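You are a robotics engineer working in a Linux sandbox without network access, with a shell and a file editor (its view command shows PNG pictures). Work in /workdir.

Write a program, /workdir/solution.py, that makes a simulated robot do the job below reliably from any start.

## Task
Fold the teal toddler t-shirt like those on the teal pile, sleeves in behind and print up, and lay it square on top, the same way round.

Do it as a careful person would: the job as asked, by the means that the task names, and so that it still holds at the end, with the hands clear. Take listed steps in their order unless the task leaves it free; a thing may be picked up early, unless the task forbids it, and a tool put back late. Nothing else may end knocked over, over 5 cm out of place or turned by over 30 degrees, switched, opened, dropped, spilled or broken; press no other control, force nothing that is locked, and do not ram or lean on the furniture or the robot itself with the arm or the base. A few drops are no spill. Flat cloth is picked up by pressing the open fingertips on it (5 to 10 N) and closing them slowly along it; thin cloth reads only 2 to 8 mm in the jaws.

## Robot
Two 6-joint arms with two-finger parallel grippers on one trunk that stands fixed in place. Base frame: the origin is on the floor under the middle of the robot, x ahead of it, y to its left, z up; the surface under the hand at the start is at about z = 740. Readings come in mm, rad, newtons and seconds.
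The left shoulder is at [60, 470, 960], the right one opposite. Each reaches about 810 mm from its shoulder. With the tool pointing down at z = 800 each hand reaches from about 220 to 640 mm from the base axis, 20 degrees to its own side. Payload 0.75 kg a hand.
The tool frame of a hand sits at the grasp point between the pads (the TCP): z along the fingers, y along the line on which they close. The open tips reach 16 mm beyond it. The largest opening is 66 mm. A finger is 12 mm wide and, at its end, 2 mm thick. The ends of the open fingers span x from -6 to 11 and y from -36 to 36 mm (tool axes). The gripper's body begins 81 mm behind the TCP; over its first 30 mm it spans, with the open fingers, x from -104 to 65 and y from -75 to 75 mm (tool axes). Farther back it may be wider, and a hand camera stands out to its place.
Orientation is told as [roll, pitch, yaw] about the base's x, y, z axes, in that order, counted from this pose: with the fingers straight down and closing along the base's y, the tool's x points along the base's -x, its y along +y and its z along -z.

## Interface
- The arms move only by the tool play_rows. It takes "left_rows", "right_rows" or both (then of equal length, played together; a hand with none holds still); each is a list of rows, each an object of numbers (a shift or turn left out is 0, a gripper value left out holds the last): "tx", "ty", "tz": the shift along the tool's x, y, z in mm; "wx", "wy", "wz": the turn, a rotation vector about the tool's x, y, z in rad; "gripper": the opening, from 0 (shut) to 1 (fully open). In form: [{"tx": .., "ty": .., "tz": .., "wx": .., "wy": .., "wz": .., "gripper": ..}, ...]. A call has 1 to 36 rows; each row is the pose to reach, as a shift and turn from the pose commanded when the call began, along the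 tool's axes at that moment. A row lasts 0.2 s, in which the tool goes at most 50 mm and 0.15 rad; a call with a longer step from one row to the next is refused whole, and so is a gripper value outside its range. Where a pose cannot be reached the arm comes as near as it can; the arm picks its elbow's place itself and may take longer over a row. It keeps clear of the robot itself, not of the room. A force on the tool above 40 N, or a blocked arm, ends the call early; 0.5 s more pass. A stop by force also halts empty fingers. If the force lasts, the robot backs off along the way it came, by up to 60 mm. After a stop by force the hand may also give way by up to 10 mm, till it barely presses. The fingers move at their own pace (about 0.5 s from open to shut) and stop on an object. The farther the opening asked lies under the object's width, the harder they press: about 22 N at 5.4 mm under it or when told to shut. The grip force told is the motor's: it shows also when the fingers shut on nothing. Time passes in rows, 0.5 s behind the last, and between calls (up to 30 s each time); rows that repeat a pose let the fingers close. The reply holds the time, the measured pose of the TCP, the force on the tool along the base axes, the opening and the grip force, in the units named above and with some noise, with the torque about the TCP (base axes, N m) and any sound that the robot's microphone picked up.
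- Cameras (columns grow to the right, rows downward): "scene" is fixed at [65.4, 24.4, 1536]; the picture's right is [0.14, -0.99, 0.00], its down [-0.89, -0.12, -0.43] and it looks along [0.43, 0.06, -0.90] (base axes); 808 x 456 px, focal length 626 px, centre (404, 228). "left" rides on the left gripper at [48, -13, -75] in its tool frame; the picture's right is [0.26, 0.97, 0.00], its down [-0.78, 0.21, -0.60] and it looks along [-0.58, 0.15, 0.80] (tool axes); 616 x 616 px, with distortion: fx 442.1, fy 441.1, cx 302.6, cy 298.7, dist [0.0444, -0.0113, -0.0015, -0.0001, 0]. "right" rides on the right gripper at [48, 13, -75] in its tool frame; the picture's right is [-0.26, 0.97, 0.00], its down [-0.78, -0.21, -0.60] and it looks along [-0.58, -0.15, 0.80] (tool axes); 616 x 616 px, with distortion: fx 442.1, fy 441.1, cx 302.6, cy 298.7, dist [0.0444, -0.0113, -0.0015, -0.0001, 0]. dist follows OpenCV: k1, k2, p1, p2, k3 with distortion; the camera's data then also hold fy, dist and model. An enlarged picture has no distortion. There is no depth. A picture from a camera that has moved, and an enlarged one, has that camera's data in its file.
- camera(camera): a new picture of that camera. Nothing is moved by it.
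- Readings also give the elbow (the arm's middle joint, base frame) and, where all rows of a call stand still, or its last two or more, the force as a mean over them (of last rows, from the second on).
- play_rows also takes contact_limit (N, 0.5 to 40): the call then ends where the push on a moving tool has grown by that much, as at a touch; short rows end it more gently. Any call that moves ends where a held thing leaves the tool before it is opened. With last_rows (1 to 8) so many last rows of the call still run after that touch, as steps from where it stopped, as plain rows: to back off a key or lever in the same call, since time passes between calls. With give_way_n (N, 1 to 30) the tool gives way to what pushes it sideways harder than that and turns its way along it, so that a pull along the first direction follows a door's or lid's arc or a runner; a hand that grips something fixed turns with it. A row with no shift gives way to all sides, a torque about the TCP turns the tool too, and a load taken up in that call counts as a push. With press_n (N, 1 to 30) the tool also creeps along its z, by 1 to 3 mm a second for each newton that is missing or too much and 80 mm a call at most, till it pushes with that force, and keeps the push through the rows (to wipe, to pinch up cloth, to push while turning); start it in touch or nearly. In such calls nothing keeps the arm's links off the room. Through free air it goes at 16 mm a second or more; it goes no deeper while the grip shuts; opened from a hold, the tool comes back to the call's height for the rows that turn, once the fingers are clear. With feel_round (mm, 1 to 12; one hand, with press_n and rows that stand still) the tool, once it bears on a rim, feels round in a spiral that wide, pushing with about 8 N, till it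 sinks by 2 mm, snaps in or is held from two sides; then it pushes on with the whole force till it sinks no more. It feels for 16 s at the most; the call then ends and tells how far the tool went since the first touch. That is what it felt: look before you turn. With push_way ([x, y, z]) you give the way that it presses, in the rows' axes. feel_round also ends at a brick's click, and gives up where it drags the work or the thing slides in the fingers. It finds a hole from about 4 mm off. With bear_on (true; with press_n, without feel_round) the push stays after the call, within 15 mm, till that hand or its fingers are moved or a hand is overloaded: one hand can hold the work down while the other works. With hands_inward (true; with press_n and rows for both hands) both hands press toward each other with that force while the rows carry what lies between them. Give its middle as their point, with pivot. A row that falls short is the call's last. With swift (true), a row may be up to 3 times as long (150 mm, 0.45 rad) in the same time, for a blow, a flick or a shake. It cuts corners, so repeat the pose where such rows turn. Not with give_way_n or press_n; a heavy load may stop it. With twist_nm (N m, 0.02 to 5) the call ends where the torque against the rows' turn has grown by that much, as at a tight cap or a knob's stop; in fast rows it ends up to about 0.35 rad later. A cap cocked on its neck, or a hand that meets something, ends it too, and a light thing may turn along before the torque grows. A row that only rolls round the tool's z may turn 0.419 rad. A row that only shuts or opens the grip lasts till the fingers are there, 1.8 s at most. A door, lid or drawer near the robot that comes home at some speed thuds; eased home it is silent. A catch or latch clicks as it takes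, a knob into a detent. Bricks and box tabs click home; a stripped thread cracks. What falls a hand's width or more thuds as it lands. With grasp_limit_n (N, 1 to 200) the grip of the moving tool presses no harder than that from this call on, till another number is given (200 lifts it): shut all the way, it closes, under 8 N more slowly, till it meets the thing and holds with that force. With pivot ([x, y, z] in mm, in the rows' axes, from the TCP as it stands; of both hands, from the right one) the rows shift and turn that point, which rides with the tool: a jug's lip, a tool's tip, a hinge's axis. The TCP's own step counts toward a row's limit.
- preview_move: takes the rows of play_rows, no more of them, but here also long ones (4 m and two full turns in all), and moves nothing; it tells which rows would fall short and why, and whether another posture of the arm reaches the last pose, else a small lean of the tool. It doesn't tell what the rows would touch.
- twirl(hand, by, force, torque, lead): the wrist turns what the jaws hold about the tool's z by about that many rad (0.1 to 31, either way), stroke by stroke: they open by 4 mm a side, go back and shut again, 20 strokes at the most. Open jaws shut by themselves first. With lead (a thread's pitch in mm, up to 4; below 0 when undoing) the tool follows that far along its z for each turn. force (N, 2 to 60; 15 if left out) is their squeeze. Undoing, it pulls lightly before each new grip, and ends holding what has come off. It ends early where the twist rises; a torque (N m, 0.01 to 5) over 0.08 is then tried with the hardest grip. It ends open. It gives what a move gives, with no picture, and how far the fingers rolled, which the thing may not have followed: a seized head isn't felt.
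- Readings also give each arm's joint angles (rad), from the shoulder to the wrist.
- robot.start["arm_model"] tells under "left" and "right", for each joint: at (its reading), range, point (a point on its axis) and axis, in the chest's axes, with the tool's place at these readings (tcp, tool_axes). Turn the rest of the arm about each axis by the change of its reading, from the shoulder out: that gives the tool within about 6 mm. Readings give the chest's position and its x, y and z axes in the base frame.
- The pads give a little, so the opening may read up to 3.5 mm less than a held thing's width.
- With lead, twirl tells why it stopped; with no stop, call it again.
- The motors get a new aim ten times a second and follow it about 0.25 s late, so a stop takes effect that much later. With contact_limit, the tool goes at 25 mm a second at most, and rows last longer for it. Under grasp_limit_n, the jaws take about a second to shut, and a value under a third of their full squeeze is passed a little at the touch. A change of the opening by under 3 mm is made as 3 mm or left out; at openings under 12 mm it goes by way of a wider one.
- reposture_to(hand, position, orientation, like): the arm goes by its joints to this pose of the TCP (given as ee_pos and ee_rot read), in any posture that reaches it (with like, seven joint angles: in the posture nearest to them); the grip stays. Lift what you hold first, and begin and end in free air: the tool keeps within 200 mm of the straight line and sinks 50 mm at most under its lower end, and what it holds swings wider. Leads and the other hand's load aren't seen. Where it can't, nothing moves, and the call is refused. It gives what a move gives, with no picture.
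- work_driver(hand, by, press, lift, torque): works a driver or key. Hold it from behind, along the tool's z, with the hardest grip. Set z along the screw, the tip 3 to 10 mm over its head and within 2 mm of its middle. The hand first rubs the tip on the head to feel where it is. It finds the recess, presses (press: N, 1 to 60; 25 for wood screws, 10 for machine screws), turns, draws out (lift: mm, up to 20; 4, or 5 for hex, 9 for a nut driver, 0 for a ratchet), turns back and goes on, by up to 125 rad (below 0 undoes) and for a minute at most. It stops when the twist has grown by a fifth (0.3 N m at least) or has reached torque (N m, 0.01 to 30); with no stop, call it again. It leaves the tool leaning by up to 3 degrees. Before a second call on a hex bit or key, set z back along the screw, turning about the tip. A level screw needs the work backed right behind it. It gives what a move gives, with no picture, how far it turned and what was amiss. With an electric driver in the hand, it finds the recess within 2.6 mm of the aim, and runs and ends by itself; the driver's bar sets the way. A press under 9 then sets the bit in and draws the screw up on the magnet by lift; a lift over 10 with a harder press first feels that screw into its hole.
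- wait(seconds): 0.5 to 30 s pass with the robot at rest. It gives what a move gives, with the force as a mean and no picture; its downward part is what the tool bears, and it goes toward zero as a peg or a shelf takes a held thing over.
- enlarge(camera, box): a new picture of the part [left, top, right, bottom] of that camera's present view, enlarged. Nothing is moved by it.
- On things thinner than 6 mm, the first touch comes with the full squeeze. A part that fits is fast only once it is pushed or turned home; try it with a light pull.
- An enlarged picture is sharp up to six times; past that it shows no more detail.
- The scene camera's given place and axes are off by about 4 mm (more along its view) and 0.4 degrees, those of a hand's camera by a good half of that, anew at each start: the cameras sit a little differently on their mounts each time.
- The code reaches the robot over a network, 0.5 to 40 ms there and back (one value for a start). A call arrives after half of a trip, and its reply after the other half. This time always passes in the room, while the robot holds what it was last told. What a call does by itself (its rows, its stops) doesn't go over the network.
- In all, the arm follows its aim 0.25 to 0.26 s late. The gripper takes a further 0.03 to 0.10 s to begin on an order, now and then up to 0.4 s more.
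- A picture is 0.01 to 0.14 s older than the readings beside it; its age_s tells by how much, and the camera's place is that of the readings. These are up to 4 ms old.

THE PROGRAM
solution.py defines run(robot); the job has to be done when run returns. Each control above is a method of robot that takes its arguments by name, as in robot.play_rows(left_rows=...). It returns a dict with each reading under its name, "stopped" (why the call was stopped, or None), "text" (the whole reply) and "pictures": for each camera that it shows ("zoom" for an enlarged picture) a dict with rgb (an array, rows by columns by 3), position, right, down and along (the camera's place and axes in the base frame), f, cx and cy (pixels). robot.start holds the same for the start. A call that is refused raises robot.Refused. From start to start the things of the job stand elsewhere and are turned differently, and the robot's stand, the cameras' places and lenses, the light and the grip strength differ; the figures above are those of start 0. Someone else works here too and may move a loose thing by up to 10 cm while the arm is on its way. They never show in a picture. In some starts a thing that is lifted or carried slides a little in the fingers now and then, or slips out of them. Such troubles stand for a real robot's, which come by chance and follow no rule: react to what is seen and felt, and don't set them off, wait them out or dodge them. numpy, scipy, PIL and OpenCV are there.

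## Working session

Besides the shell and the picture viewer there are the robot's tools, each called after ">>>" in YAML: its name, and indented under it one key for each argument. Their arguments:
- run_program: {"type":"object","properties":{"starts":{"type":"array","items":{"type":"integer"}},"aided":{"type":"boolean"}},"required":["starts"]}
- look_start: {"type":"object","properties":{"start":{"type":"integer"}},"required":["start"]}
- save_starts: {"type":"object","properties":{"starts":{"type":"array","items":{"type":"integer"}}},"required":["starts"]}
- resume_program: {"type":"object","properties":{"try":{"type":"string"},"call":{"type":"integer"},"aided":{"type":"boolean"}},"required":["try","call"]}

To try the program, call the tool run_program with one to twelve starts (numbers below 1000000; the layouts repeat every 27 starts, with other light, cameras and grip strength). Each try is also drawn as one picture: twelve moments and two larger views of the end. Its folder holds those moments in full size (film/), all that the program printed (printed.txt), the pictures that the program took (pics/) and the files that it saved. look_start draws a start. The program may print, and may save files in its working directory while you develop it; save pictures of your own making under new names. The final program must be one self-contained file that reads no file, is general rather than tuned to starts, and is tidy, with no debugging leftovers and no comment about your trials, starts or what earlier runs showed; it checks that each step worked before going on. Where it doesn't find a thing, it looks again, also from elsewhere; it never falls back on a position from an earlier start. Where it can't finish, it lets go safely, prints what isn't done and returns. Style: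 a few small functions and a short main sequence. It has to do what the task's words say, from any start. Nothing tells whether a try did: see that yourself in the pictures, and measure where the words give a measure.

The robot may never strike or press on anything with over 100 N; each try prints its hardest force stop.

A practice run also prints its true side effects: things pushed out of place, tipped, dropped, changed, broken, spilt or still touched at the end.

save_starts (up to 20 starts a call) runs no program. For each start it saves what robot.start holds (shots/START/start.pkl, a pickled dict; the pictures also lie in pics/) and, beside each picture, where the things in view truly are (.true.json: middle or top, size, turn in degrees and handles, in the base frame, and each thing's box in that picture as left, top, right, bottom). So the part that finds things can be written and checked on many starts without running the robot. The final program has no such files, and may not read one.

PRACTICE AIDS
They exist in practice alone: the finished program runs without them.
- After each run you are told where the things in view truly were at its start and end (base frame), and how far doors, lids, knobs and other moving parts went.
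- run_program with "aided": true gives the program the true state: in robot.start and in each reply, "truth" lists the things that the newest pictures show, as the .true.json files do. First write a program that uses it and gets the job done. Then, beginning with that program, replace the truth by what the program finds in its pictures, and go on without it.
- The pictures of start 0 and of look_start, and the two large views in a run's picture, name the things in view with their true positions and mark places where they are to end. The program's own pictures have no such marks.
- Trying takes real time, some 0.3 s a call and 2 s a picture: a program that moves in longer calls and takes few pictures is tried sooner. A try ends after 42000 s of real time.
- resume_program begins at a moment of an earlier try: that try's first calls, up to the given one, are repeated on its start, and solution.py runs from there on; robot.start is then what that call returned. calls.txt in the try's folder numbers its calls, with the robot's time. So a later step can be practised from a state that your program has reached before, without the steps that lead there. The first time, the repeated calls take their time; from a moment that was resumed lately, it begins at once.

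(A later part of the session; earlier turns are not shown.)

```bash
cd /workdir && sed -n 326,542p src/main.py
```

```text
        """Take the hands through their waypoints in step. What a waypoint leaves out stays as it was."""
        here, plan = {hand: self.aim[hand] for hand in paths}, []
        for ways in zip(*paths.values()):
            there = {}
            for hand, way in zip(paths, ways):
                way = Way(*(old if new is None else new for old, new in zip(here[hand], way)))
                there[hand] = way._replace(axes=within_reach(hand, way.tip, way.axes))
            count = max(row_count(here[hand], there[hand]) for hand in paths)
            plan += [{hand: between(here[hand], there[hand], (k + 1) / count) for hand in paths} for k in range(count)]
            here = there
        for first in range(0, len(plan), MOST_ROWS):
            self.play(plan[first:first + MOST_ROWS])

    def play(self, plan):
        self.reading = self.robot.play_rows(**{hand + "_rows": [row(self.aim[hand], ways[hand]) for ways in plan]
                                               for hand in plan[0]})
        self.aim.update(plan[-1])
        if self.reading["stopped"] or "out of reach" in self.reading["text"]:
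            self.aim.update({hand: self.felt(hand)._replace(opening=way.opening) for hand, way in plan[-1].items()})
            raise Trouble(self.reading["stopped"] or "a place is out of reach")

    def park(self, hands=SIDE):
        self.move({hand: [Way(np.array([340, 400 * SIDE[hand], 950]), downward(70 * SIDE[hand], 10), 40)]
                   for hand in hands})

    def let_go(self):
        """Set down whatever hangs from the hands, open them and take them out of the way."""
        def path(aim):
            x, y, z = aim.tip
            low = np.clip(z, TABLE + 12, TABLE + PILE_HEIGHT + 20 if aim.opening < 1 else np.inf)
            return [Way(np.array([x, y, low]), step=20), Way(opening=30), Way(),
                    Way(np.array([x, y, max(low, TABLE + 150)]))]

        for _ in range(3):
            with suppress(Trouble):
                self.move({hand: path(aim) for hand, aim in self.aim.items()})
                return self.park()


# ---------------------------------------------------------------- looking

def look_down(arms, shape, expected, height):
    """A picture of the shape's place from the hand on its side."""
    spot = Frame(middle_of(shape, expected), (expected.yaw + 90) % 180 - 90)
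    hand = "left" if spot.place[1] > 0 else "right"
    tip = spot.at(-30, 0, height)
    tip -= max(reach_of(hand, tip) - 600, 0) * heading(bearing(tip - SHOULDER[hand]))
    arms.move({hand: [Way(tip, downward(spot.yaw, 25), FULL_OPENING), Way()]})
    return arms.picture(hand)


def views(arms, shape, expected):
    """Pictures from above, then with the hands out of the way, then from a hand."""
    yield arms.picture("scene")
    arms.park()
    yield arms.picture("scene")
    picture = look_down(arms, shape, expected, 150 if shape.printed else 300)
    arms.park()
    yield picture


def see(arms, shape, expected, reach=130, turn=32, otherwise=None):
    """Find the shape, or the other one if that fits clearly better."""
    for picture in views(arms, shape, expected):
        found = find(picture, shape, expected, reach, turn)
        other = otherwise and find(picture, otherwise, expected, reach, turn)
        if other and (not found or other.agreement > found.agreement + 0.015):
            return other
        if found:
            return found
    raise Trouble(f"the {shape.name} is not to be seen")


def spot_pile(arms, shape, expected=None):
    """The pile's frame, seen closely by a hand."""
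    def closely(frame):
        return find(look_down(arms, shape, frame, 150), shape, frame)

    found = expected and closely(expected)
    for place in (430, -400), (430, -540), (430, -260), (330, -400), (520, -400), (330, -60):
        if not found:
            found = find(look_down(arms, shape, Frame(place, 0), 290), shape, Frame(place, 0), 200, 48)
            found = found and (closely(found.frame) or found)
    if not found:
        raise Trouble(f"the {shape.name} is not to be seen")
    return found.frame


def check_unmoved(arms, found):
    shape, frame = found.shape, found.frame
    plan = Plan(arms.picture("scene"), middle_of(shape, frame), 0.75 * size_of(shape), shape.heights, 2)
    seen, agreement = plan.match(frame, shape.outline * found.scale)
    if seen > 0.35 and agreement < found.agreement - 0.15:
        raise Trouble(f"the {shape.name} has been moved")


def print_top(picture, pile):
    """The (u, v) of the print's top on the full pile, or None if it is hidden."""
    points = Plan(picture, pile.place, 130, FULL_PILE.heights, 2).motif(pile)
    if len(points) < 400:
        return None
    top = np.percentile(points[:, 0], 98)
    return np.array([top, points[points[:, 0] > top - 25, 1].mean()])


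# ---------------------------------------------------------------- handling cloth

Mark = namedtuple("Mark", "offset outward half_span")
Hold = namedtuple("Hold", "edge outward marks axes bite")
Grasp = namedtuple("Grasp", "middle offsets errors splay")
Stop = namedtuple("Stop", "middle height swing", defaults=(1,))

OVERHANG = 8
CREEP, TAUT, SPREAD = 18, 4, 6
LIGHT_PRESS = 10, 17


def check_held(arms, hands, least):
    if min(arms.felt(hand).opening for hand in hands) < least:
        raise Trouble("the cloth is not in the fingers")


def give_of(hand, point):
    """How far under the table to aim for a light press: the arm is softer the farther it reaches."""
    return np.clip((reach_of(hand, point) - 250) / 20, 6, 13)


def square_marks(outward, flank):
    """Where to look for an edge, and for the next one round the corner that lies so far to its flank."""
    aside = flank / np.linalg.norm(flank)
    return Mark(flank - 24 * outward, aside, 18), Mark(-12 * aside, outward, 25)


def edge_shift(rim, hold):
    """The shift that takes both marks of a hold onto the cloth's edges, or None."""
    flank, front = hold.marks
    shift = flank.outward * (edge_offset(rim, hold.edge + flank.offset, *flank[1:]) or 0)
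    offset = edge_offset(rim, hold.edge + shift + front.offset, *front[1:])
    along = np.cross(flank.outward, UP)
    return None if offset is None else shift + along * offset / (along @ front.outward)


def settled(rim, hold):
    shift = edge_shift(rim, hold)
    return hold if shift is None else hold._replace(edge=hold.edge + shift)


def press_lightly(arms, hands):
    """Let hands that touch the table rise or sink till they press enough to take cloth, yet can slide."""
    for _ in range(4):
        amiss = [hand for hand in hands if not LIGHT_PRESS[0] < arms.pressing(hand) < LIGHT_PRESS[1]]
        rise = {hand: 0.3 * give_of(hand, arms.aim[hand].tip) * np.sign(arms.pressing(hand) - np.mean(LIGHT_PRESS))
                for hand in amiss}
        arms.move({hand: [Way(arms.aim[hand].tip + rise[hand] * UP), Way()] for hand in amiss})


def pinch(arms, found, holds):
    """Press the open fingers down astride an edge and draw the outer one in. Returns how far off each hand was.

    A hand that leans forward creeps back as it presses, so it is set down a little ahead.
    """
    heights = found.shape.heights
    hover = (10 + 2 * heights[1]) * UP
    spot = {hand: hold.edge + hold.outward * (OVERHANG - hold.bite) / 2 for hand, hold in holds.items()}
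    arms.move({hand: [Way(spot[hand] + 70 * UP, hold.axes, hold.bite + OVERHANG), Way(spot[hand] + hover, step=25)]
               for hand, hold in holds.items()})
    check_unmoved(arms, found)
    errors = {}
    for hand, hold in holds.items():
        errors[hand] = edge_shift(Plan(arms.picture(hand), hold.edge, 90, heights, 1).rim(), hold)
        if errors[hand] is None:
            raise Trouble("the cloth's edge is not where it was")
        spot[hand] += errors[hand] + (arms.lag(hand) - CREEP * hold.axes[2, 0] * hold.axes[:, 0]) * (1, 1, 0)
    arms.move({hand: [Way(tip + hover - 4 * UP), Way(tip - 0.8 * give_of(hand, tip) * UP, step=8), Way()]
               for hand, tip in spot.items()})
    press_lightly(arms, holds)
    arms.move({hand: [Way(arms.aim[hand].tip - hold.outward * (hold.bite + OVERHANG) / 2, opening=0, step=4.5), Way()]
               for hand, hold in holds.items()})
    check_held(arms, holds, 1)
    return errors


def facing_out(hand, tip, frame, splay):
    """A hand that leans away from the other one and closes along u, turned by the splay as far as its wrist can."""
    side, arm = SIDE[hand], bearing(tip - SHOULDER[hand])
    roll = min((side * (frame.yaw - arm) + 90 + splay) % 360, 167)
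    return downward(arm + side * roll, 16 + abs(splay) / 4)


def take(arms, found, holds, splay):
    """Pinch with both hands, and note where they hold the cloth."""
    holds = {hand: settled(found.rim, hold) for hand, hold in holds.items()}
    grips = {hand: hold.edge - hold.bite * hold.outward for hand, hold in holds.items()}
    middle = Frame(blend(*grips.values(), 0.5), found.frame.yaw)
    offsets = {hand: middle.local(grip) + (0, TAUT * SIDE[hand]) for hand, grip in grips.items()}
    return Grasp(middle, offsets, pinch(arms, found, holds), splay)


def carry(arms, grasp, stops):
    """Take the point between the hands from stop to stop. A swing from 1 to -1 mirrors the grasp, as a fold does."""
    def way(hand, stop):
        tip = stop.middle.at(*grasp.offsets[hand] * (stop.swing, 1), stop.height) + grasp.errors[hand]
        return Way(tip, facing_out(hand, tip, stop.middle, stop.swing * grasp.splay), step=18)

    arms.move({hand: [way(hand, stop) for stop in stops] for hand in SIDE})
    check_held(arms, SIDE, 0.3)


def release(arms, grasp, frame):
    """Open the fingers and draw them off the end that they held, toward the robot."""
    def path(hand):
        clear = arms.aim[hand].tip + 28 * frame.axis(SIDE[hand] * (180 - max(grasp.splay, 10)))
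        return [Way(opening=arms.felt(hand).opening + 18), Way(clear, step=13), Way(clear + 65 * UP)]

    with suppress(Trouble):
        arms.move({hand: path(hand) for hand in SIDE})
    arms.let_go()
```

```bash
cd /workdir && for r in 036 037; do for d in runs/${r}_start*; do echo "== $d"; grep -E "push" $d/log.txt | grep -v "^#[0-9]* pic" | cut -c1-170; done; done | sed 's/.push.push_pile.push_pile//' | head -230
```

```text
== runs/036_start192
#137 t=210.9 fetch.push.push_pile R [ 392 -664  742] e=[2 2 0] F=[ 4 -2  6] g=65.8/0  
#138 t=218.6 fetch.push.push_pile R [ 310 -135  822] e=[ -3  -4 -11] F=[-2 -2 -7] g=65.6/0  
#139 t=221.9 fetch.push.push_pile R [ 310 -140  890] e=[ -2  -3 -10] F=[ 2  4 -5] g=65.6/0  
#173 t=263.1 put_back.push.push_pile L [334 102 742] e=[ 4 -4  8] F=[ 4 -2  5] g=63.4/0  
#174 t=269.4 put_back.push.push_pile L [316 -51 890] e=[-1  0  3] F=[-13  25  -5] g=66.0/0  
#179 t=281.6 put_back.push.push_pile R [339 -55 742] e=[ 2 -1  3] F=[-3 -6  4] g=66.0/0  
#180 t=289.3 put_back.push.push_pile R [ 305 -420  890] e=[-3  1  1] F=[-9 -1 -3] g=66.0/0  
#184 t=296.2 put_back.push.push_pile R [ 533 -519  742] e=[0 3 2] F=[-22   1   8] g=65.6/0  
#185 t=300.6 put_back.push.push_pile R [ 475 -504  890] e=[ -1   1 -10] F=[14  0  0] g=66.0/0  
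== runs/036_start244
#125 t=193.0 fetch.push.push_pile R [ 304 -543  742] e=[3 4 1] F=[ 2 -2  5] g=65.9/0  
#126 t=200.7 fetch.push.push_pile R [ 330 -131  890] e=[ -3  -2 -10] F=[ 2  3 -4] g=65.9/0  
#127 t=202.6 fetch.push.push_pile R [ 330 -131  890] e=[ -3  -2 -10] F=[ 1  0 -7] g=65.9/0  
#161 t=247.2 put_back.push.push_pile L [335 123 742] e=[ 2 -2  6] F=[-1  1  5] g=65.9/0  
#162 t=254.1 put_back.push.push_pile L [335 -50 890] e=[1 0 2] F=[-13  25  -4] g=65.9/0  
#167 t=266.5 put_back.push.push_pile R [334 -36 742] e=[2 0 5] F=[ -6 -11   3] g=65.7/0  
#168 t=274.0 put_back.push.push_pile R [ 331 -283  890] e=[ 0  1 -4] F=[ 3  3 -4] g=65.7/0  
== runs/036_start270
#8 t=13.9 centre.make_room.push.push_pile R [ 404 -187  742] e=[3 4 8] F=[2 1 5] g=65.9/0  
#9 t=19.5 centre.make_room.push.push_pile R [ 394 -225  890] e=[-2 -2 -9] F=[ 1  0 -5] g=65.9/0  
#123 t=193.2 fetch.push.push_pile R [ 330 -501  742] e=[4 5 3] F=[ 3 -1  6] g=65.9/0  
#124 t=201.1 fetch.push.push_pile R [ 355 -147  890] e=[-1 -1 -8] F=[ 1  1 -5] g=65.9/0  
#125 t=202.4 fetch.push.push_pile R [ 355 -147  890] e=[-1 -1 -8] F=[ 4  4 -3] g=65.9/0  
#154 t=239.7 put_back.push.push_pile L [327  99 742] e=[ 5 -1  6] F=[2 0 5] g=65.5/0  
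#155 t=246.2 put_back.push.push_pile L [359 -50 890] e=[2 2 0] F=[-14  25  -4] g=65.5/0  
#160 t=258.0 put_back.push.push_pile R [332 -32 742] e=[3 2 7] F=[2 3 4] g=63.6/0  
#161 t=265.0 put_back.push.push_pile R [ 368 -189  890] e=[ 0  0 -8] F=[10 11 -2] g=65.9/0  
TROUBLE put_back.push.push_pile a place is out of reach
#165 t=269.8 put_back.push.push_pile R [ 193 -293  742] e=[ 4  2 98] F=[0 1 6] g=65.9/0  right hand out of reach, approached as far as the arm can: row 10 (row 10: the ar
== runs/036_start272
#119 t=188.7 fetch.push.push_pile R [ 456 -505  742] e=[2 4 1] F=[ 0 -1  4] g=65.5/0  
#120 t=196.4 fetch.push.push_pile R [ 370 -172  890] e=[-3 -2 -9] F=[ 2  2 -4] g=65.5/0  
#121 t=198.2 fetch.push.push_pile R [ 370 -172  890] e=[-2 -1 -7] F=[ 3  2 -3] g=65.5/0  
#149 t=233.9 put_back.push.push_pile L [313  69 742] e=[4 0 5] F=[-3  3  5] g=66.0/0  
#150 t=239.8 put_back.push.push_pile L [344 -54 890] e=[0 2 1] F=[-13  26  -4] g=66.0/0  
#155 t=251.9 put_back.push.push_pile R [338 -50 742] e=[2 2 7] F=[-2 -3  4] g=64.1/0  
#156 t=258.9 put_back.push.push_pile R [ 393 -253  890] e=[-3  0 -7] F=[ 0  2 -5] g=64.1/0  
== runs/036_start274
#131 t=198.2 fetch.push.push_pile R [ 351 -559  742] e=[ 1  4 -1] F=[ 2 -1 10] g=65.6/0  
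TROUBLE fetch.push.push_pile stopped in row 12 (right hand): the force on the tool passed its limit at 40 N (the readings are from after the stop); the commanded pose is 
#132 t=201.0 fetch.push.push_pile R [ 348 -147  890] e=[   7 -264 -149] F=[1 5 3] g=66.0/0 stopped in row 12 (right hand): the force on the tool passed its limit at 40 N 
#138 t=216.4 fetch.push.push_pile R [ 365 -442  742] e=[ 4 -3  5] F=[2 0 5] g=66.0/0  
#139 t=224.1 fetch.push.push_pile R [ 351 -147  890] e=[  2  -7 -15] F=[ 3  4 -5] g=66.0/0  
#140 t=225.0 fetch.push.push_pile R [ 351 -147  890] e=[  2  -7 -15] F=[ 3  4 -5] g=66.0/0  
#178 t=272.0 put_back.push.push_pile L [307 108 742] e=[ 5 -4  8] F=[2 1 4] g=64.3/0  
#179 t=278.5 put_back.push.push_pile L [330 -50 890] e=[1 1 5] F=[-13  26  -4] g=64.3/0  
#184 t=290.3 put_back.push.push_pile R [316 -24 742] e=[2 1 8] F=[ -6 -10   4] g=65.8/0  
#185 t=298.1 put_back.push.push_pile R [ 350 -297  890] e=[-1  1 -3] F=[11  8 -2] g=65.8/0  
#186 t=298.8 put_back.push.push_pile R [ 350 -297  890] e=[-1  0 -3] F=[ 7  5 -2] g=65.8/0  
== runs/036_start275
#127 t=197.4 fetch.push.push_pile R [ 476 -549  742] e=[6 4 5] F=[ 5 -1  5] g=63.7/0  
#128 t=205.1 fetch.push.push_pile R [ 378 -170  890] e=[ -3  -3 -11] F=[ 2  2 -6] g=63.7/0  
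#129 t=207.2 fetch.push.push_pile R [ 378 -170  890] e=[-2 -3 -9] F=[ 3  4 -4] g=63.7/0  
#158 t=245.5 put_back.push.push_pile L [298  82 742] e=[ 3 -2  8] F=[ 0 -1  5] g=66.1/0  
TROUBLE put_back.push.push_pile stopped in row 7 (left hand): the force on the tool passed its limit at 40 N (the readings are from after the stop); the commanded pose is
#159 t=247.3 put_back.push.push_pile L [344 -54 890] e=[ -27   85 -141] F=[  8 -12   1] g=65.8/0 stopped in row 7 (left hand): the force on the tool passed its limit at 4
#165 t=266.4 put_back.push.push_pile L [298  72 742] e=[ 0 -1  8] F=[-1  0  4] g=63.7/0  
#166 t=272.8 put_back.push.push_pile L [340 -53 890] e=[-2  2  4] F=[-13  23  -3] g=66.1/0  
#171 t=285.4 put_back.push.push_pile R [342 -25 742] e=[2 3 7] F=[4 7 4] g=65.8/0  
#172 t=292.9 put_back.push.push_pile R [ 404 -295  890] e=[-3  0 -9] F=[-4 -1 -6] g=65.8/0  
TROUBLE put_back.push.push_pile a place is out of reach
#176 t=298.4 put_back.push.push_pile R [ 256 -365  742] e=[ 4  6 37] F=[2 2 5] g=65.8/0  right hand out of reach, approached as far as the arm can: row 13 (row 13: the ar
TROUBLE put_back.push.push_pile a place is out of reach
#184 t=310.6 put_back.push.push_pile R [ 264 -381  742] e=[ 0  1 34] F=[1 1 4] g=66.1/0  right hand out of reach, approached as far as the arm can: row 13 (row 13: the ar
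== runs/036_start276
#124 t=183.9 fetch.push.push_pile R [ 483 -537  742] e=[4 2 4] F=[ 3 -1  4] g=64.2/0  
#125 t=191.7 fetch.push.push_pile R [ 362 -175  890] e=[ 0 -2 -9] F=[ 6  8 -3] g=64.2/0  
#126 t=193.8 fetch.push.push_pile R [ 362 -175  890] e=[ 0 -2 -9] F=[ 7  4 -2] g=64.2/0  
#188 t=275.7 put_back.push.push_pile L [290  73 742] e=[ 2 -3  4] F=[ 1 -2  5] g=66.1/0  
#189 t=281.6 put_back.push.push_pile L [326 -56 890] e=[-2  1 -1] F=[-12  23  -3] g=66.1/0  
#194 t=293.9 put_back.push.push_pile R [340 -40 742] e=[ 2  0 12] F=[1 3 3] g=63.8/0  
#195 t=301.2 put_back.push.push_pile R [ 396 -291  890] e=[-3 -1  2] F=[-6 -3 -4] g=63.8/0  
#199 t=308.5 put_back.push.push_pile R [ 595 -302  742] e=[1 1 9] F=[1 0 4] g=63.8/0  
#200 t=312.8 put_back.push.push_pile R [ 531 -351  890] e=[-2  2 -8] F=[17  5 -1] g=63.8/0  
== runs/036_start277
#8 t=13.4 centre.make_room.push.push_pile R [ 356 -161  742] e=[4 5 9] F=[2 1 6] g=65.9/0  
#9 t=18.8 centre.make_room.push.push_pile R [ 403 -244  890] e=[ -4  -1 -10] F=[ 1 -1 -6] g=65.9/0  
#13 t=26.5 centre.make_room.push.push_pile R [ 398 -235  742] e=[3 4 8] F=[0 1 4] g=65.9/0  
#14 t=31.4 centre.make_room.push.push_pile R [ 425 -286  890] e=[ -5  -1 -11] F=[ 2  1 -5] g=65.9/0  
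#130 t=220.3 fetch.push.push_pile R [ 543 -515  742] e=[1 6 4] F=[ 4 -1  4] g=64.1/0  
#131 t=228.0 fetch.push.push_pile R [ 371 -172  890] e=[ -3  -1 -10] F=[-2 -3 -7] g=64.1/0  
#132 t=230.2 fetch.push.push_pile R [ 371 -172  890] e=[-2 -1 -9] F=[ 2  3 -6] g=64.1/0  
#162 t=269.4 put_back.push.push_pile L [311  78 742] e=[2 1 5] F=[-2  3  6] g=66.0/0  
#163 t=275.7 put_back.push.push_pile L [340 -59 890] e=[0 0 0] F=[ 1 -3  3] g=66.0/0  
#168 t=288.5 put_back.push.push_pile R [347 -48 742] e=[ 2  4 11] F=[2 4 4] g=64.2/0  
#169 t=294.0 put_back.push.push_pile R [ 362 -169  890] e=[-4  0 -9] F=[ 3  4 -5] g=64.2/0  
== runs/036_start278
#118 t=180.6 fetch.push.push_pile R [ 372 -503  742] e=[4 3 3] F=[ 4 -1  6] g=63.7/0  
#119 t=188.3 fetch.push.push_pile R [ 348 -152  890] e=[-2 -2 -9] F=[ 0  0 -4] g=63.7/0  
#120 t=189.7 fetch.push.push_pile R [ 348 -152  890] e=[-2 -2 -9] F=[ 4  5 -4] g=63.7/0  
#149 t=226.9 put_back.push.push_pile L [296  91 742] e=[ 3 -3  6] F=[ 0 -1  5] g=63.9/0  
#150 t=233.2 put_back.push.push_pile L [324 -51 890] e=[ 1 -1  2] F=[-11  22  -3] g=63.9/0  
#155 t=245.1 put_back.push.push_pile R [326 -43 742] e=[1 1 7] F=[ -5 -10   3] g=63.7/0  
#156 t=252.0 put_back.push.push_pile R [ 356 -243  890] e=[-1  2 -6] F=[11  9 -1] g=63.7/0  
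== runs/036_start279
#8 t=13.3 centre.make_room.push.push_pile R [ 404 -263  742] e=[4 4 7] F=[0 0 5] g=66.0/0  
#9 t=18.1 centre.make_room.push.push_pile R [ 419 -294  890] e=[-3 -1 -8] F=[ 2  0 -5] g=66.0/0  
#126 t=198.6 fetch.push.push_pile R [ 523 -537  742] e=[1 4 3] F=[-1 -1  5] g=63.8/0  
#127 t=206.3 fetch.push.push_pile R [ 371 -172  890] e=[-2 -2 -9] F=[ 2  2 -6] g=66.0/0  
#128 t=208.5 fetch.push.push_pile R [ 371 -172  890] e=[-2 -2 -9] F=[-1  0 -7] g=66.0/0  
#164 t=256.6 put_back.push.push_pile L [328  79 742] e=[ 3 -3  8] F=[-2  4 12] g=63.6/0  
TROUBLE put_back.push.push_pile stopped in row 4 (left hand): the force on the tool passed its limit at 40 N (the readings are from after the stop); the commanded pose is
#165 t=257.8 put_back.push.push_pile L [357 -56 890] e=[ -20  125 -139] F=[ 6 -6  3] g=65.6/0 stopped in row 4 (left hand): the force on the tool passed its limit at 40 N
#171 t=276.5 put_back.push.push_pile L [327  79 742] e=[2 0 8] F=[0 2 8] g=63.8/0  
TROUBLE put_back.push.push_pile stopped in row 6 (left hand): the force on the tool passed its limit at 40 N (the readings are from after the stop); the commanded pose is
#172 t=278.2 put_back.push.push_pile L [357 -56 890] e=[ -13   95 -139] F=[  7 -10   2] g=65.8/0 stopped in row 6 (left hand): the force on the tool passed its limit at 4
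#179 t=299.4 put_back.push.push_pile L [329  77 742] e=[ 2 -3  9] F=[-2  3  8] g=64.0/0  
TROUBLE put_back.push.push_pile stopped in row 8 (left hand): the force on the tool passed its limit at 41 N (the readings are from after the stop); the commanded pose is
#180 t=301.4 put_back.push.push_pile L [357 -56 890] e=[  -5   60 -139] F=[ 10 -16  -1] g=65.8/0 stopped in row 8 (left hand): the force on the tool passed its limit at 4
== runs/036_start280
#120 t=185.2 fetch.push.push_pile R [ 465 -505  742] e=[2 3 2] F=[0 0 5] g=66.0/0  
#121 t=193.0 fetch.push.push_pile R [ 371 -172  890] e=[ -2  -1 -11] F=[ 0  1 -6] g=66.0/0  
#122 t=194.8 fetch.push.push_pile R [ 371 -172  890] e=[-1 -1 -9] F=[ 9  9 -2] g=66.0/0  
#151 t=232.1 put_back.push.push_pile L [293  61 742] e=[ 4 -2  7] F=[ 2 -2  6] g=63.5/0  
#152 t=237.9 put_back.push.push_pile L [333 -55 890] e=[ 1 -1  4] F=[-11  21  -3] g=66.0/0  
#157 t=250.4 put_back.push.push_pile R [337 -56 742] e=[3 1 4] F=[-2 -5  4] g=64.4/0  
#158 t=256.9 put_back.push.push_pile R [ 401 -253  890] e=[-2 -1 -9] F=[ 3  2 -4] g=64.4/0  
== runs/036_start282
#121 t=192.3 fetch.push.push_pile R [ 385 -606  742] e=[5 2 4] F=[ 4 -2  5] g=65.9/0  
#122 t=200.0 fetch.push.push_pile R [ 355 -154  890] e=[ -2  -2 -13] F=[ 0  1 -6] g=65.9/0  
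#123 t=202.7 fetch.push.push_pile R [ 355 -154  890] e=[ -1  -2 -11] F=[ 1  2 -6] g=65.9/0  
#152 t=240.5 put_back.push.push_pile L [317  85 742] e=[ 2 -3  6] F=[-1  1  5] g=65.9/0  
#153 t=246.9 put_back.push.push_pile L [340 -50 890] e=[1 1 4] F=[-13  23  -4] g=65.9/0  
#158 t=259.5 put_back.push.push_pile R [337 -52 742] e=[4 2 7] F=[1 2 9] g=65.9/0  
#159 t=267.2 put_back.push.push_pile R [ 374 -345  890] e=[ 0  1 -4] F=[12  6  0] g=65.9/0  
#160 t=268.2 put_back.push.push_pile R [ 374 -345  890] e=[-2  0 -5] F=[-3 -1 -6] g=65.9/0  
== runs/037_start275
   push right [ 450. -415.] 7 -> [336. -52.] 15
#121 t=183.9 fetch R [ 467 -549  736] e=[4 4 4] F=[ 2 -2  8] g=65.8/0  
#122 t=191.7 fetch R [ 367 -168  890] e=[ -3  -2 -11] F=[ 4  4 -4] g=66.1/0  
#123 t=194.0 fetch R [ 367 -168  890] e=[-3 -1 -9] F=[-1  0 -5] g=66.1/0  
   push left [324. -44.] 17 -> [ 369. -175.] 23
#152 t=235.3 put_back L [286  86 736] e=[ 3 -4 12] F=[ 1  4 14] g=63.7/0  
#153 t=241.5 put_back L [323 -64 890] e=[0 0 4] F=[-12  23  -4] g=63.7/0  
   push right [ 351. -147.] 11 -> [ 450. -415.] 7
#158 t=253.8 put_back R [324 -14 736] e=[4 4 9] F=[ 5 12  8] g=65.8/0  
#159 t=261.7 put_back R [ 435 -296  890] e=[-1  2 -8] F=[13  6 -2] g=66.1/0  
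#160 t=262.7 put_back R [ 435 -296  890] e=[-3  1 -7] F=[-6 -1 -5] g=66.1/0  
== runs/037_start279
   push right [ 461. -385.] 25 -> [ 471. -408.] 25
#8 t=13.3 centre.make_room R [ 404 -263  736] e=[4 3 6] F=[0 0 5] g=66.0/0  
#9 t=18.4 centre.make_room R [ 421 -299  890] e=[-4 -1 -8] F=[ 0  0 -6] g=66.0/0  
   push right [ 470. -420.] 21 -> [336. -52.] 15
#127 t=201.3 fetch R [ 520 -546  736] e=[2 4 6] F=[ 0 -1 11] g=64.2/0  
#128 t=209.1 fetch R [ 367 -168  890] e=[-3 -1 -9] F=[-2 -2 -7] g=66.0/0  
#129 t=211.4 fetch R [ 367 -168  890] e=[-3 -1 -8] F=[ 0  1 -5] g=66.0/0  
   push left [367. -52.] 15 -> [ 402. -175.] 13
#167 t=260.8 put_back L [333  79 736] e=[ 4 -2 14] F=[-4  8 20] g=64.0/0  
#168 t=267.2 put_back L [375 -58 890] e=[2 1 2] F=[-14  24  -4] g=66.0/0  
   push right [ 404. -171.] 15 -> [ 461. -385.] 25
#173 t=279.5 put_back R [369 -41 736] e=[3 0 9] F=[-11 -19   8] g=65.2/0  
#174 t=286.7 put_back R [ 411 -276  890] e=[-3  1 -3] F=[-4 -2 -5] g=65.6/0  
== runs/037_start297
   push right [ 374. -316.] -13 -> [ 369. -340.] -13
#8 t=13.7 centre.make_room R [ 405 -184  736] e=[2 3 7] F=[0 0 4] g=65.5/0  
#9 t=19.6 centre.make_room R [ 396 -223  890] e=[-2 -1 -9] F=[ 7  6 -3] g=65.5/0  
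   push right [ 359. -360.] -16 -> [332. -26.] 5
#125 t=190.1 fetch R [ 321 -490  736] e=[3 4 4] F=[-1 -2 15] g=65.7/0  
#126 t=197.9 fetch R [ 342 -145  890] e=[-2 -3 -9] F=[ 0  0 -6] g=65.5/0  
#127 t=199.2 fetch R [ 342 -145  890] e=[-2 -3 -9] F=[ 5  5 -2] g=65.5/0  
   push left [356. -34.] 6 -> [ 365. -175.] 7
#164 t=245.7 put_back L [341 100 736] e=[ 4 -1  7] F=[-1  1  5] g=65.5/0  
#165 t=252.4 put_back L [350 -56 890] e=[1 1 2] F=[-14  24  -4] g=65.5/0  
   push right [ 348. -168.] 2 -> [ 374. -316.] -13
#170 t=264.7 put_back R [345 -33 736] e=[3 3 9] F=[ 8 17 10] g=65.5/0  
#171 t=272.5 put_back R [ 402 -199  890] e=[-2  0 -9] F=[12  9 -1] g=66.0/0  
== runs/037_start298
   push right [ 323. -412.] -7 -> [331.  -9.] -1
#120 t=190.6 fetch R [ 307 -546  736] e=[4 3 4] F=[ 2 -4 18] g=66.0/0  
#121 t=198.3 fetch R [ 329 -129  890] e=[ -3  -3 -10] F=[ 2  3 -5] g=66.0/0  
#122 t=200.5 fetch R [ 329 -129  890] e=[-2 -2 -9] F=[ 1  2 -3] g=66.0/0  
   push left [312. -19.] 2 -> [ 316. -175.] 4
#150 t=237.6 put_back L [307 116 736] e=[ 5 -4  8] F=[2 0 8] g=65.7/0  
#151 t=244.5 put_back L [308 -55 890] e=[1 0 2] F=[-12  25  -4] g=65.7/0  
   push right [ 317. -167.] 0 -> [ 335. -412.] -7
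#156 t=256.5 put_back R [317 -32 736] e=[4 2 7] F=[4 4 4] g=66.0/0  
#157 t=264.2 put_back R [ 349 -293  890] e=[ 0  1 -4] F=[10  7 -1] g=66.0/0  
#158 t=265.2 put_back R [ 349 -293  890] e=[-2  0 -4] F=[-1  2 -6] g=66.0/0  
== runs/037_start300
   push right [ 342. -536.] 31 -> [331. -15.] 1
#123 t=186.6 fetch R [ 413 -652  736] e=[4 4 6] F=[ 3 -2 16] g=66.0/2  
#124 t=194.3 fetch R [ 333 -132  825] e=[ -3  -4 -13] F=[ 0  0 -7] g=65.6/0  
#125 t=197.7 fetch R [ 333 -135  890] e=[ -2  -2 -11] F=[ 2  3 -4] g=65.6/0  
   push left [342. -28.] -1 -> [ 342. -175.] -10
#155 t=235.1 put_back L [344 107 736] e=[ 3 -2  7] F=[-2  2  4] g=66.0/0  
#156 t=242.2 put_back L [363 -57 890] e=[1 1 4] F=[-13  25  -5] g=66.0/0  
   push right [ 344. -174.] -12 -> [ 354. -536.] 31
#161 t=253.9 put_back R [370 -42 736] e=[11  6 25] F=[ 6  8 21] g=66.0/0  
TROUBLE put_back the fingers have come down on the pile
   push right [ 338. -175.] -10 -> [ 354. -536.] 31
#169 t=268.9 put_back R [361 -42 736] e=[14  4 26] F=[11 11 21] g=66.0/0  
TROUBLE put_back the fingers have come down on the pile
   push right [ 338. -175.] -10 -> [ 354. -536.] 31
#177 t=283.9 put_back R [361 -42 736] e=[14  6 26] F=[11 14 21] g=66.0/1  
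TROUBLE put_back the fingers have come down on the pile
== runs/037_start301
   push right [ 358. -424.] -7 -> [331. -22.] 4
#119 t=180.4 fetch R [ 341 -558  736] e=[4 3 4] F=[ 0 -2 12] g=65.0/0  
#120 t=188.2 fetch R [ 339 -142  890] e=[ -3  -2 -11] F=[ 5  7 -3] g=65.7/0  
#121 t=190.3 fetch R [ 339 -142  890] e=[ -2  -3 -10] F=[-1 -2 -6] g=65.7/0  
   push left [323. -34.] 9 -> [ 336. -175.] 9
#150 t=227.4 put_back L [303  99 736] e=[ 4 -3  8] F=[-2  6 13] g=64.0/0  
#151 t=234.4 put_back L [317 -56 890] e=[-1 -1  1] F=[-13  26  -4] g=64.0/0  
   push right [ 334. -176.] 4 -> [ 358. -424.] -7
#156 t=246.8 put_back R [326 -42 736] e=[2 2 8] F=[0 1 3] g=63.7/0  
#157 t=254.5 put_back R [ 372 -305  890] e=[-1  1 -5] F=[10  8 -1] g=63.7/0  
#158 t=255.4 put_back R [ 372 -305  890] e=[-1  1 -6] F=[ 7  4 -4] g=63.7/0  
== runs/037_start303
   push right [ 439. -411.] 24 -> [336. -52.] 15
#120 t=182.6 fetch R [ 494 -535  736] e=[4 3 5] F=[1 0 4] g=63.5/0  
#121 t=190.4 fetch R [ 367 -168  890] e=[ -1  -2 -10] F=[ 6  7 -3] g=63.5/0  
#122 t=192.5 fetch R [ 367 -168  890] e=[ 0 -2 -8] F=[ 5  5 -3] g=63.5/0  
   push left [335. -73.] 18 -> [ 366. -175.] 15
#151 t=229.7 put_back L [294  55 736] e=[ 4 -3  8] F=[0 0 3] g=66.0/0  
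#152 t=235.8 put_back L [335 -59 890] e=[1 0 5] F=[-13  22  -4] g=66.0/0  
   push right [ 370. -190.] 15 -> [ 439. -411.] 24
#157 t=248.1 put_back R [335 -60 736] e=[ 6  3 27] F=[-6 -5 28] g=66.0/1  
TROUBLE put_back the fingers have come down on the pile
   push right [ 372. -184.] 13 -> [ 439. -411.] 24
#165 t=262.7 put_back R [341 -52 736] e=[ 6  2 27] F=[-12 -19  28] g=65.4/4  
TROUBLE put_back the fingers have come down on the pile
   push right [ 373. -182.] 11 -> [ 439. -411.] 24
#173 t=277.9 put_back R [348 -49 736] e=[ 5  2 27] F=[-10 -16  28] g=66.0/0  
TROUBLE put_back the fingers have come down on the pile
== runs/037_start304
   push right [ 421. -280.] 30 -> [ 464. -354.] 30
#8 t=13.0 centre.make_room R [ 354 -163  736] e=[2 5 9] F=[2 4 4] g=65.8/0  
#9 t=18.6 centre.make_room R [ 404 -250  890] e=[ -4  -1 -10] F=[ 0  0 -6] g=65.8/0  
   push right [ 464. -354.] 29 -> [ 488. -398.] 29
```

```bash
cd /workdir && python3 dev/g.py 037 all '*lay_on_pile.see*:-1,*snap.lay_on_pile.mid*,*s_lay_on_pile:-1,*check_square*' 8 240 170; python3 dev/fin.py '037*' check_square; ls runs/037_start300 | tail -40; cat runs/037_start300/printed.txt | tail -30
```

```text
037_start275
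  148_s_check_square.see.pkl   pile [342.0, -57.0, 750.0] 19 | 166x183 yaw  -0 far -31 near  -1 L  -1 R  -7 top 811 neck [80.  4.]
037_start279
  163_s_check_square.see.pkl   pile [359.0, -49.0, 770.0] 11 | 186x176 yaw  -2 far  -4 near  -9 L  -1 R  -2 top 811 neck [80.  1.]
037_start297
  160_s_check_square.see.pkl   pile [359.0, -30.0, 750.0] 7 | 164x193 yaw  -1 far -32 near  -4 L   8 R  -1 top 812 neck [85. 11.]
037_start298
  146_s_check_square.see.pkl   pile [312.0, -9.0, 770.0] 4 | 174x186 yaw   0 far -22 near  -3 L   1 R  -3 top 810 neck [89. -2.]
037_start300
  151_s_check_square.see.pkl   pile [336.0, -21.0, 770.0] -1 | 174x184 yaw   2 far -23 near  -3 L  -1 R   3 top 811 neck [90. -4.]
037_start301
  146_s_check_square.see.pkl   pile [328.0, -22.0, 770.0] 13 | 177x170 yaw   2 far -14 near  -8 L  -9 R   6 top 813 neck [ 85. -11.]
037_start303

037_start304

037_start307
  152_s_check_square.see.pkl   pile [342.0, -40.0, 770.0] 22 | 174x178 yaw  -1 far -21 near  -5 L -11 R   8 top 812 neck [87. -6.]
037_start308
  145_s_check_square.see.pkl   pile [338.0, -49.0, 770.0] 26 | 171x178 yaw  -4 far -21 near  -7 L  -5 R   2 top 816 neck [ 90. -10.]
037_start309
  147_s_check_square.see.pkl   pile [342.0, -26.0, 770.0] 12 | 168x197 yaw  -4 far -32 near   1 L  -6 R  10 top 811 neck [ 78. -21.]
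037_start310
  155_s_check_square.see.pkl   pile [322.0, -11.0, 770.0] -5 | 170x190 yaw   2 far -19 near -10 L  -2 R  12 top 813 neck [93.  5.]
134_r_lay_on_pile.pinch.png
139_l_snap.lay_on_pile.pinch.pkl
139_l_snap.lay_on_pile.pinch.png
140_r_snap.lay_on_pile.pinch.pkl
140_r_snap.lay_on_pile.pinch.png
142_s_snap.lay_on_pile.mid.pkl
142_s_snap.lay_on_pile.mid.png
144_s_lay_on_pile.pkl
144_s_lay_on_pile.png
146_s_snap.lay_on_pile.end.pkl
146_s_snap.lay_on_pile.end.png
151_s_check_square.see.pkl
151_s_check_square.see.png
153_r_put_back.spot.spot_pile.look_down.pkl
153_r_put_back.spot.spot_pile.look_down.png
159_r_put_back.spot.spot_pile.look_down.pkl
159_r_put_back.spot.spot_pile.look_down.png
165_r_put_back.spot.spot_pile.look_down.pkl
165_r_put_back.spot.spot_pile.look_down.png
167_r_put_back.spot.spot_pile.look_down.pkl
167_r_put_back.spot.spot_pile.look_down.png
173_r_put_back.spot.spot_pile.look_down.pkl
173_r_put_back.spot.spot_pile.look_down.png
175_r_put_back.spot.spot_pile.look_down.pkl
175_r_put_back.spot.spot_pile.look_down.png
calls.txt
film
film.png
fold_in_half.pkl
fold_in_half.png
lay_on_pile.pkl
lay_on_pile.png
log.txt
meet_pile.pkl
meet_pile.png
pics
printed.txt
solution.py
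strip.pkl
strip.png
The pile is not back in its place: the fingers have come down on the pile
```

View /workdir/m.png

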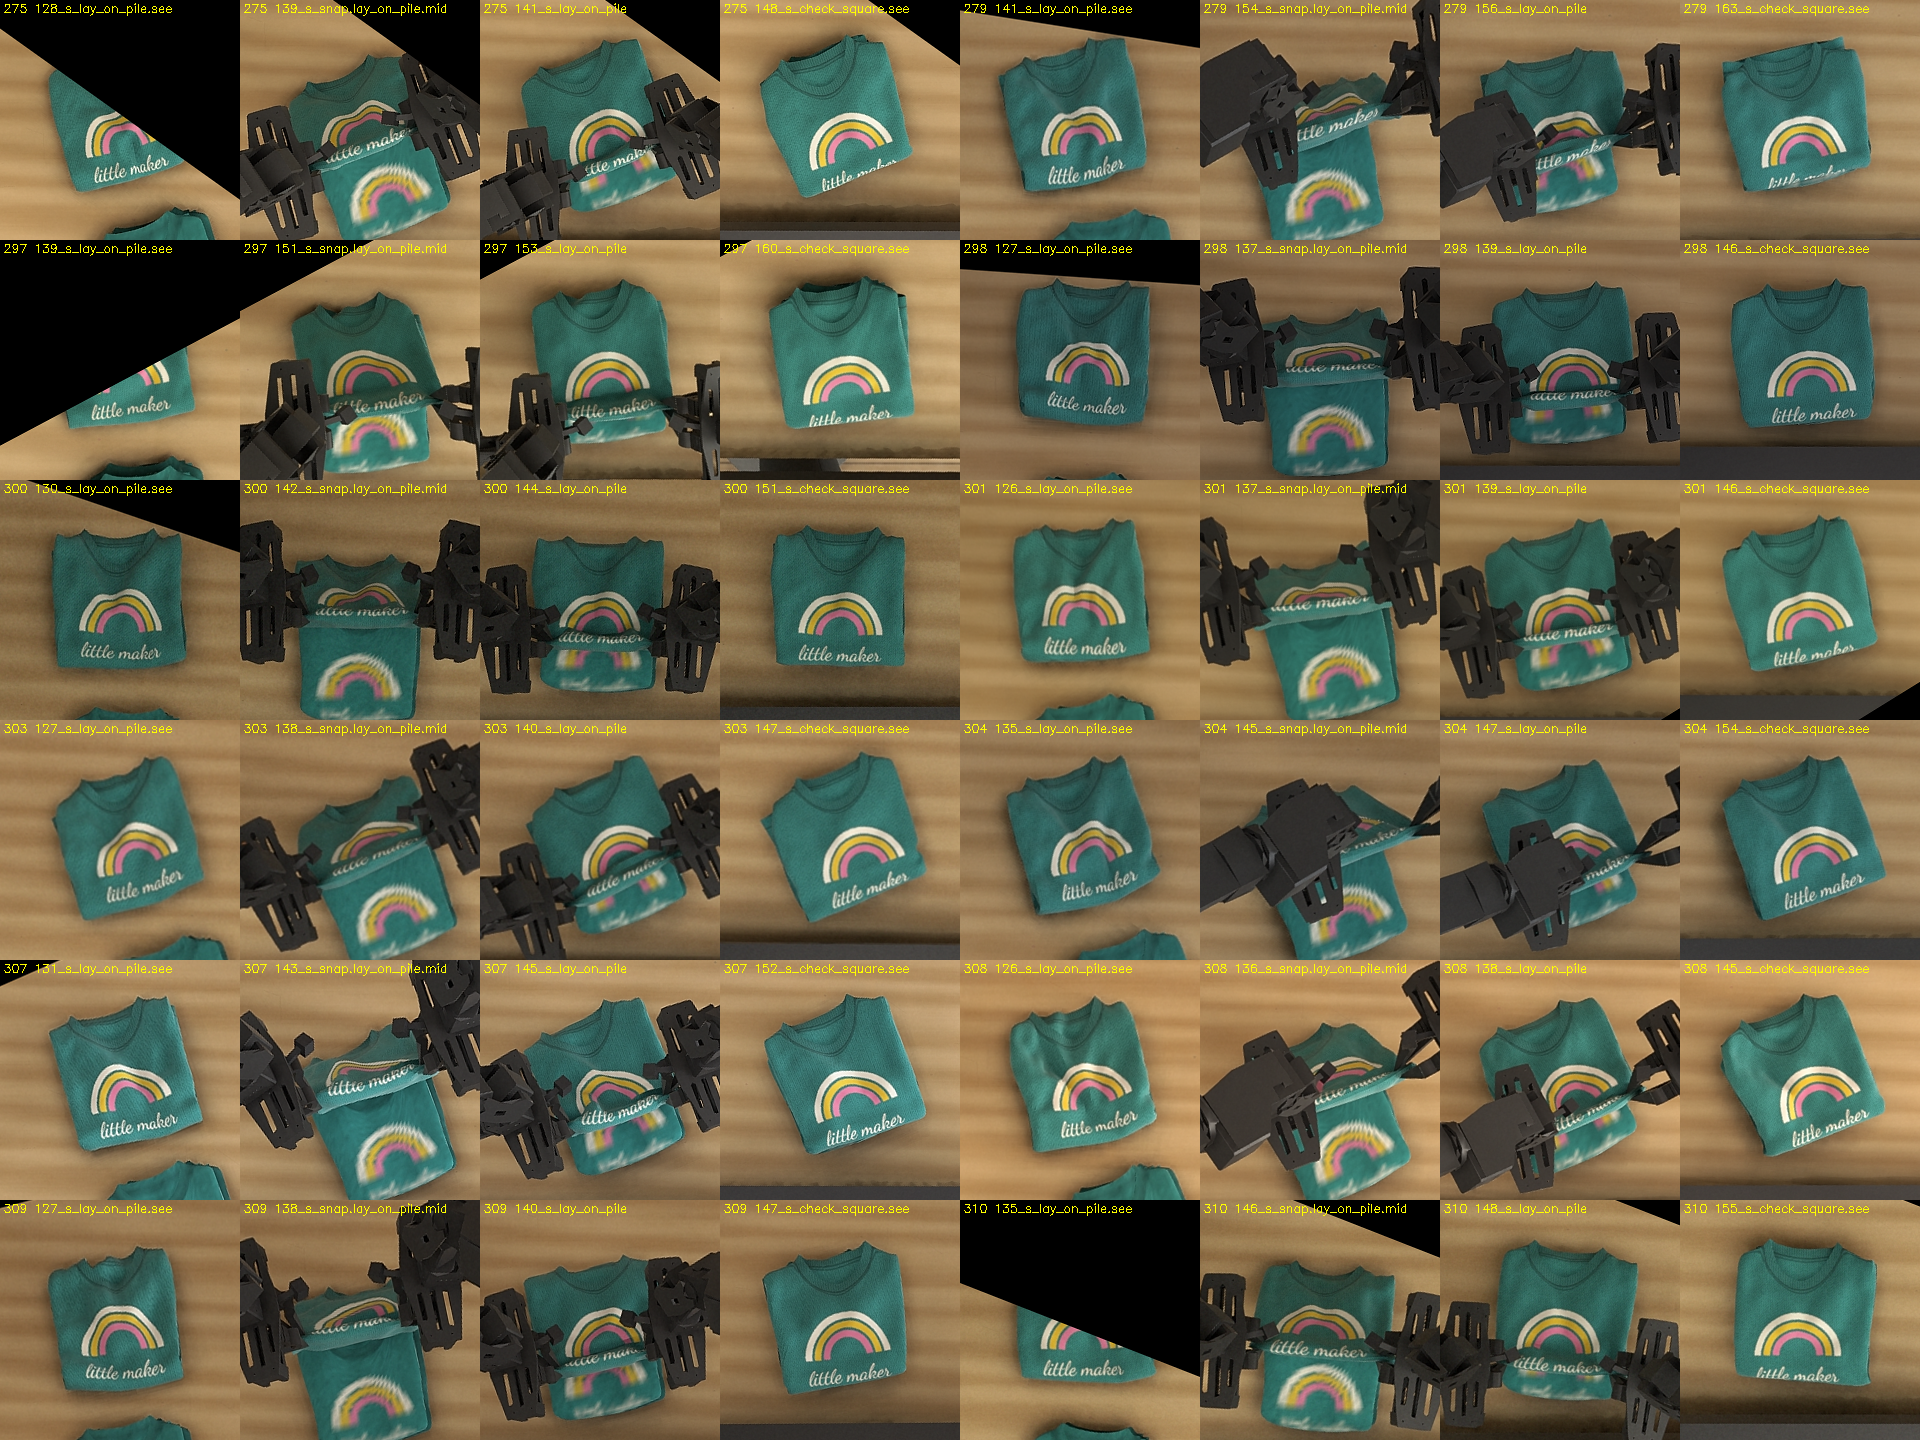

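```bash
cd /workdir && cat dev/ed.py && cat dev/dry2.py && sed -n 1,80p dev/dry3.py | head -60
```

```text
class Ed:
    def __init__(s,p='/workdir/src/main.py'): s.p=p; s.s=open(p).read()
    def rep(s,a,b):
        assert a in s.s,a
        s.s=s.s.replace(a,b)
    def span(s,a,b,new):
        i=s.s.index(a); s.s=s.s[:i]+new+s.s[s.s.index(b,i+1):]
    def save(s): open(s.p,'w').write(s.s)
import sys; sys.path.insert(0,'/workdir/dev')
from kin import Check
exec(open('/workdir/dev/clean.py').read())
import pickle
L={0:(236,116,-8,377,-301,-14),1:(228,58,2,320,-409,-4),2:(249,50,-2,424,-363,11),3:(230,-40,-4,339,-520,29),4:(237,18,3,357,-430,-2),5:(234,72,-6,454,-430,9),6:(210,6,-9,439,-407,28),7:(260,71,18,421,-275,32),8:(218,102,-11,368,-359,4),9:(248,148,-22,463,-377,20),10:(252,-24,20,440,-383,16),11:(232,106,3,446,-387,-6),12:(214,-91,11,394,-474,-3),13:(255,14,0,333,-415,15),
 20:(260,5,-22,470,-520,-20),21:(260,75,22,340,-270,-20),22:(262,-140,22,470,-500,32),23:(255,220,-22,400,-290,0)}
def where():
    f=sys._getframe(2); n=[]
    while f:
        c=f.f_code.co_name
        if c not in('attempt','run','move','play','fold_and_stack') and c[0]!='<': n.append(c)
        f=f.f_back
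    return '.'.join(n[::-1])
class R:
    Refused=KeyError
    def __init__(s,k): s.start=pickle.load(open(f'/workdir/shots/{k%14}/start.pkl','rb'))
def play(s,plan):
    w=where(); S.t+=.5+.2*len(plan); S.n+=1
    for ways in plan:
        for h,q in ways.items():
            r=row(s.aim[h],q); assert np.linalg.norm([r['tx'],r['ty'],r['tz']])<50 and np.linalg.norm([r['wx'],r['wy'],r['wz']])<.15
        s.aim.update(ways); [S.c.note(h+' lean',-np.degrees(np.arccos(min(1,-a.axes[2,2])))+40,f'{S.n}{w}') for h,a in ways.items()]; S.c.row({h:(a.tip,a.axes) for h,a in s.aim.items()},f'{S.n}{w}')
_felt=Arms.felt; Arms.felt=lambda s,h:s.aim[h]._replace(tip=s.aim[h].tip+(6 if s.aim[h].tip[2]<740 else -14)*UP,opening=max(s.aim[h].opening,3)) if hasattr(s,'aim') else _felt(s,h)
Arms.play=play; Arms.picture=lambda s,c:None; Arms.lag=lambda s,h:np.array([0,0,-10. if s.aim[h].tip[2]<748 else 0])
Arms.pressing=lambda s,h:12; check_held=lambda *a:None; edge_offset=lambda *a:0; find_collar=lambda *a:None
class Plan:
    def __init__(s,*a): pass
    def rim(s): pass
    def match(s,*a): return 1,1
def find(p,shape,e,*a):
    if shape in(PILE,FULL_PILE) if 0 else shape.name.startswith('pile'):
        if not S.p: e=Frame(S.l[3:5],S.l[5]); S.p=1
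    elif not S.s: e=Frame(Frame(S.l[:2],S.l[2]).at(287,0),S.l[2]); S.s=1
    return Found(shape,e,np.ones(2),1,Rim(np.zeros((1,2)),None))
print_top=lambda *a:np.array([33.,0])
class S: pass
ALL=0; ONLY=None
for a in sys.argv[1:]: exec(a)
for k,l in L.items():
    if ONLY is not None and k!=ONLY: continue
    S.l=l; S.t=S.n=S.p=S.s=0; S.c=Check(); run(R(k))
    print(k,round(S.t),{k:v for k,v in S.c.worst.items() if v[0]<(15 if 'table' in k or 'plate' in k else 14 if 'q5min' in k else 2 if 'q2' in k else 4.7)})
if ALL: print(S.c.worst)
src=open('/workdir/dev/dry2.py').read()
src=src.replace("S.c.row({h:","S.by.setdefault(w,Check()).row({h:(a.tip,a.axes) for h,a in s.aim.items()},S.n); S.c.row({h:").replace("S.l=l;","S.by={}; S.l=l;")
import sys; sys.argv=['x','ONLY='+sys.argv[1]]
exec(src)
for w,c in S.by.items():
    if 'park' not in w: print(w,{k:v[0] for k,v in c.worst.items() if v[0]<25})
```

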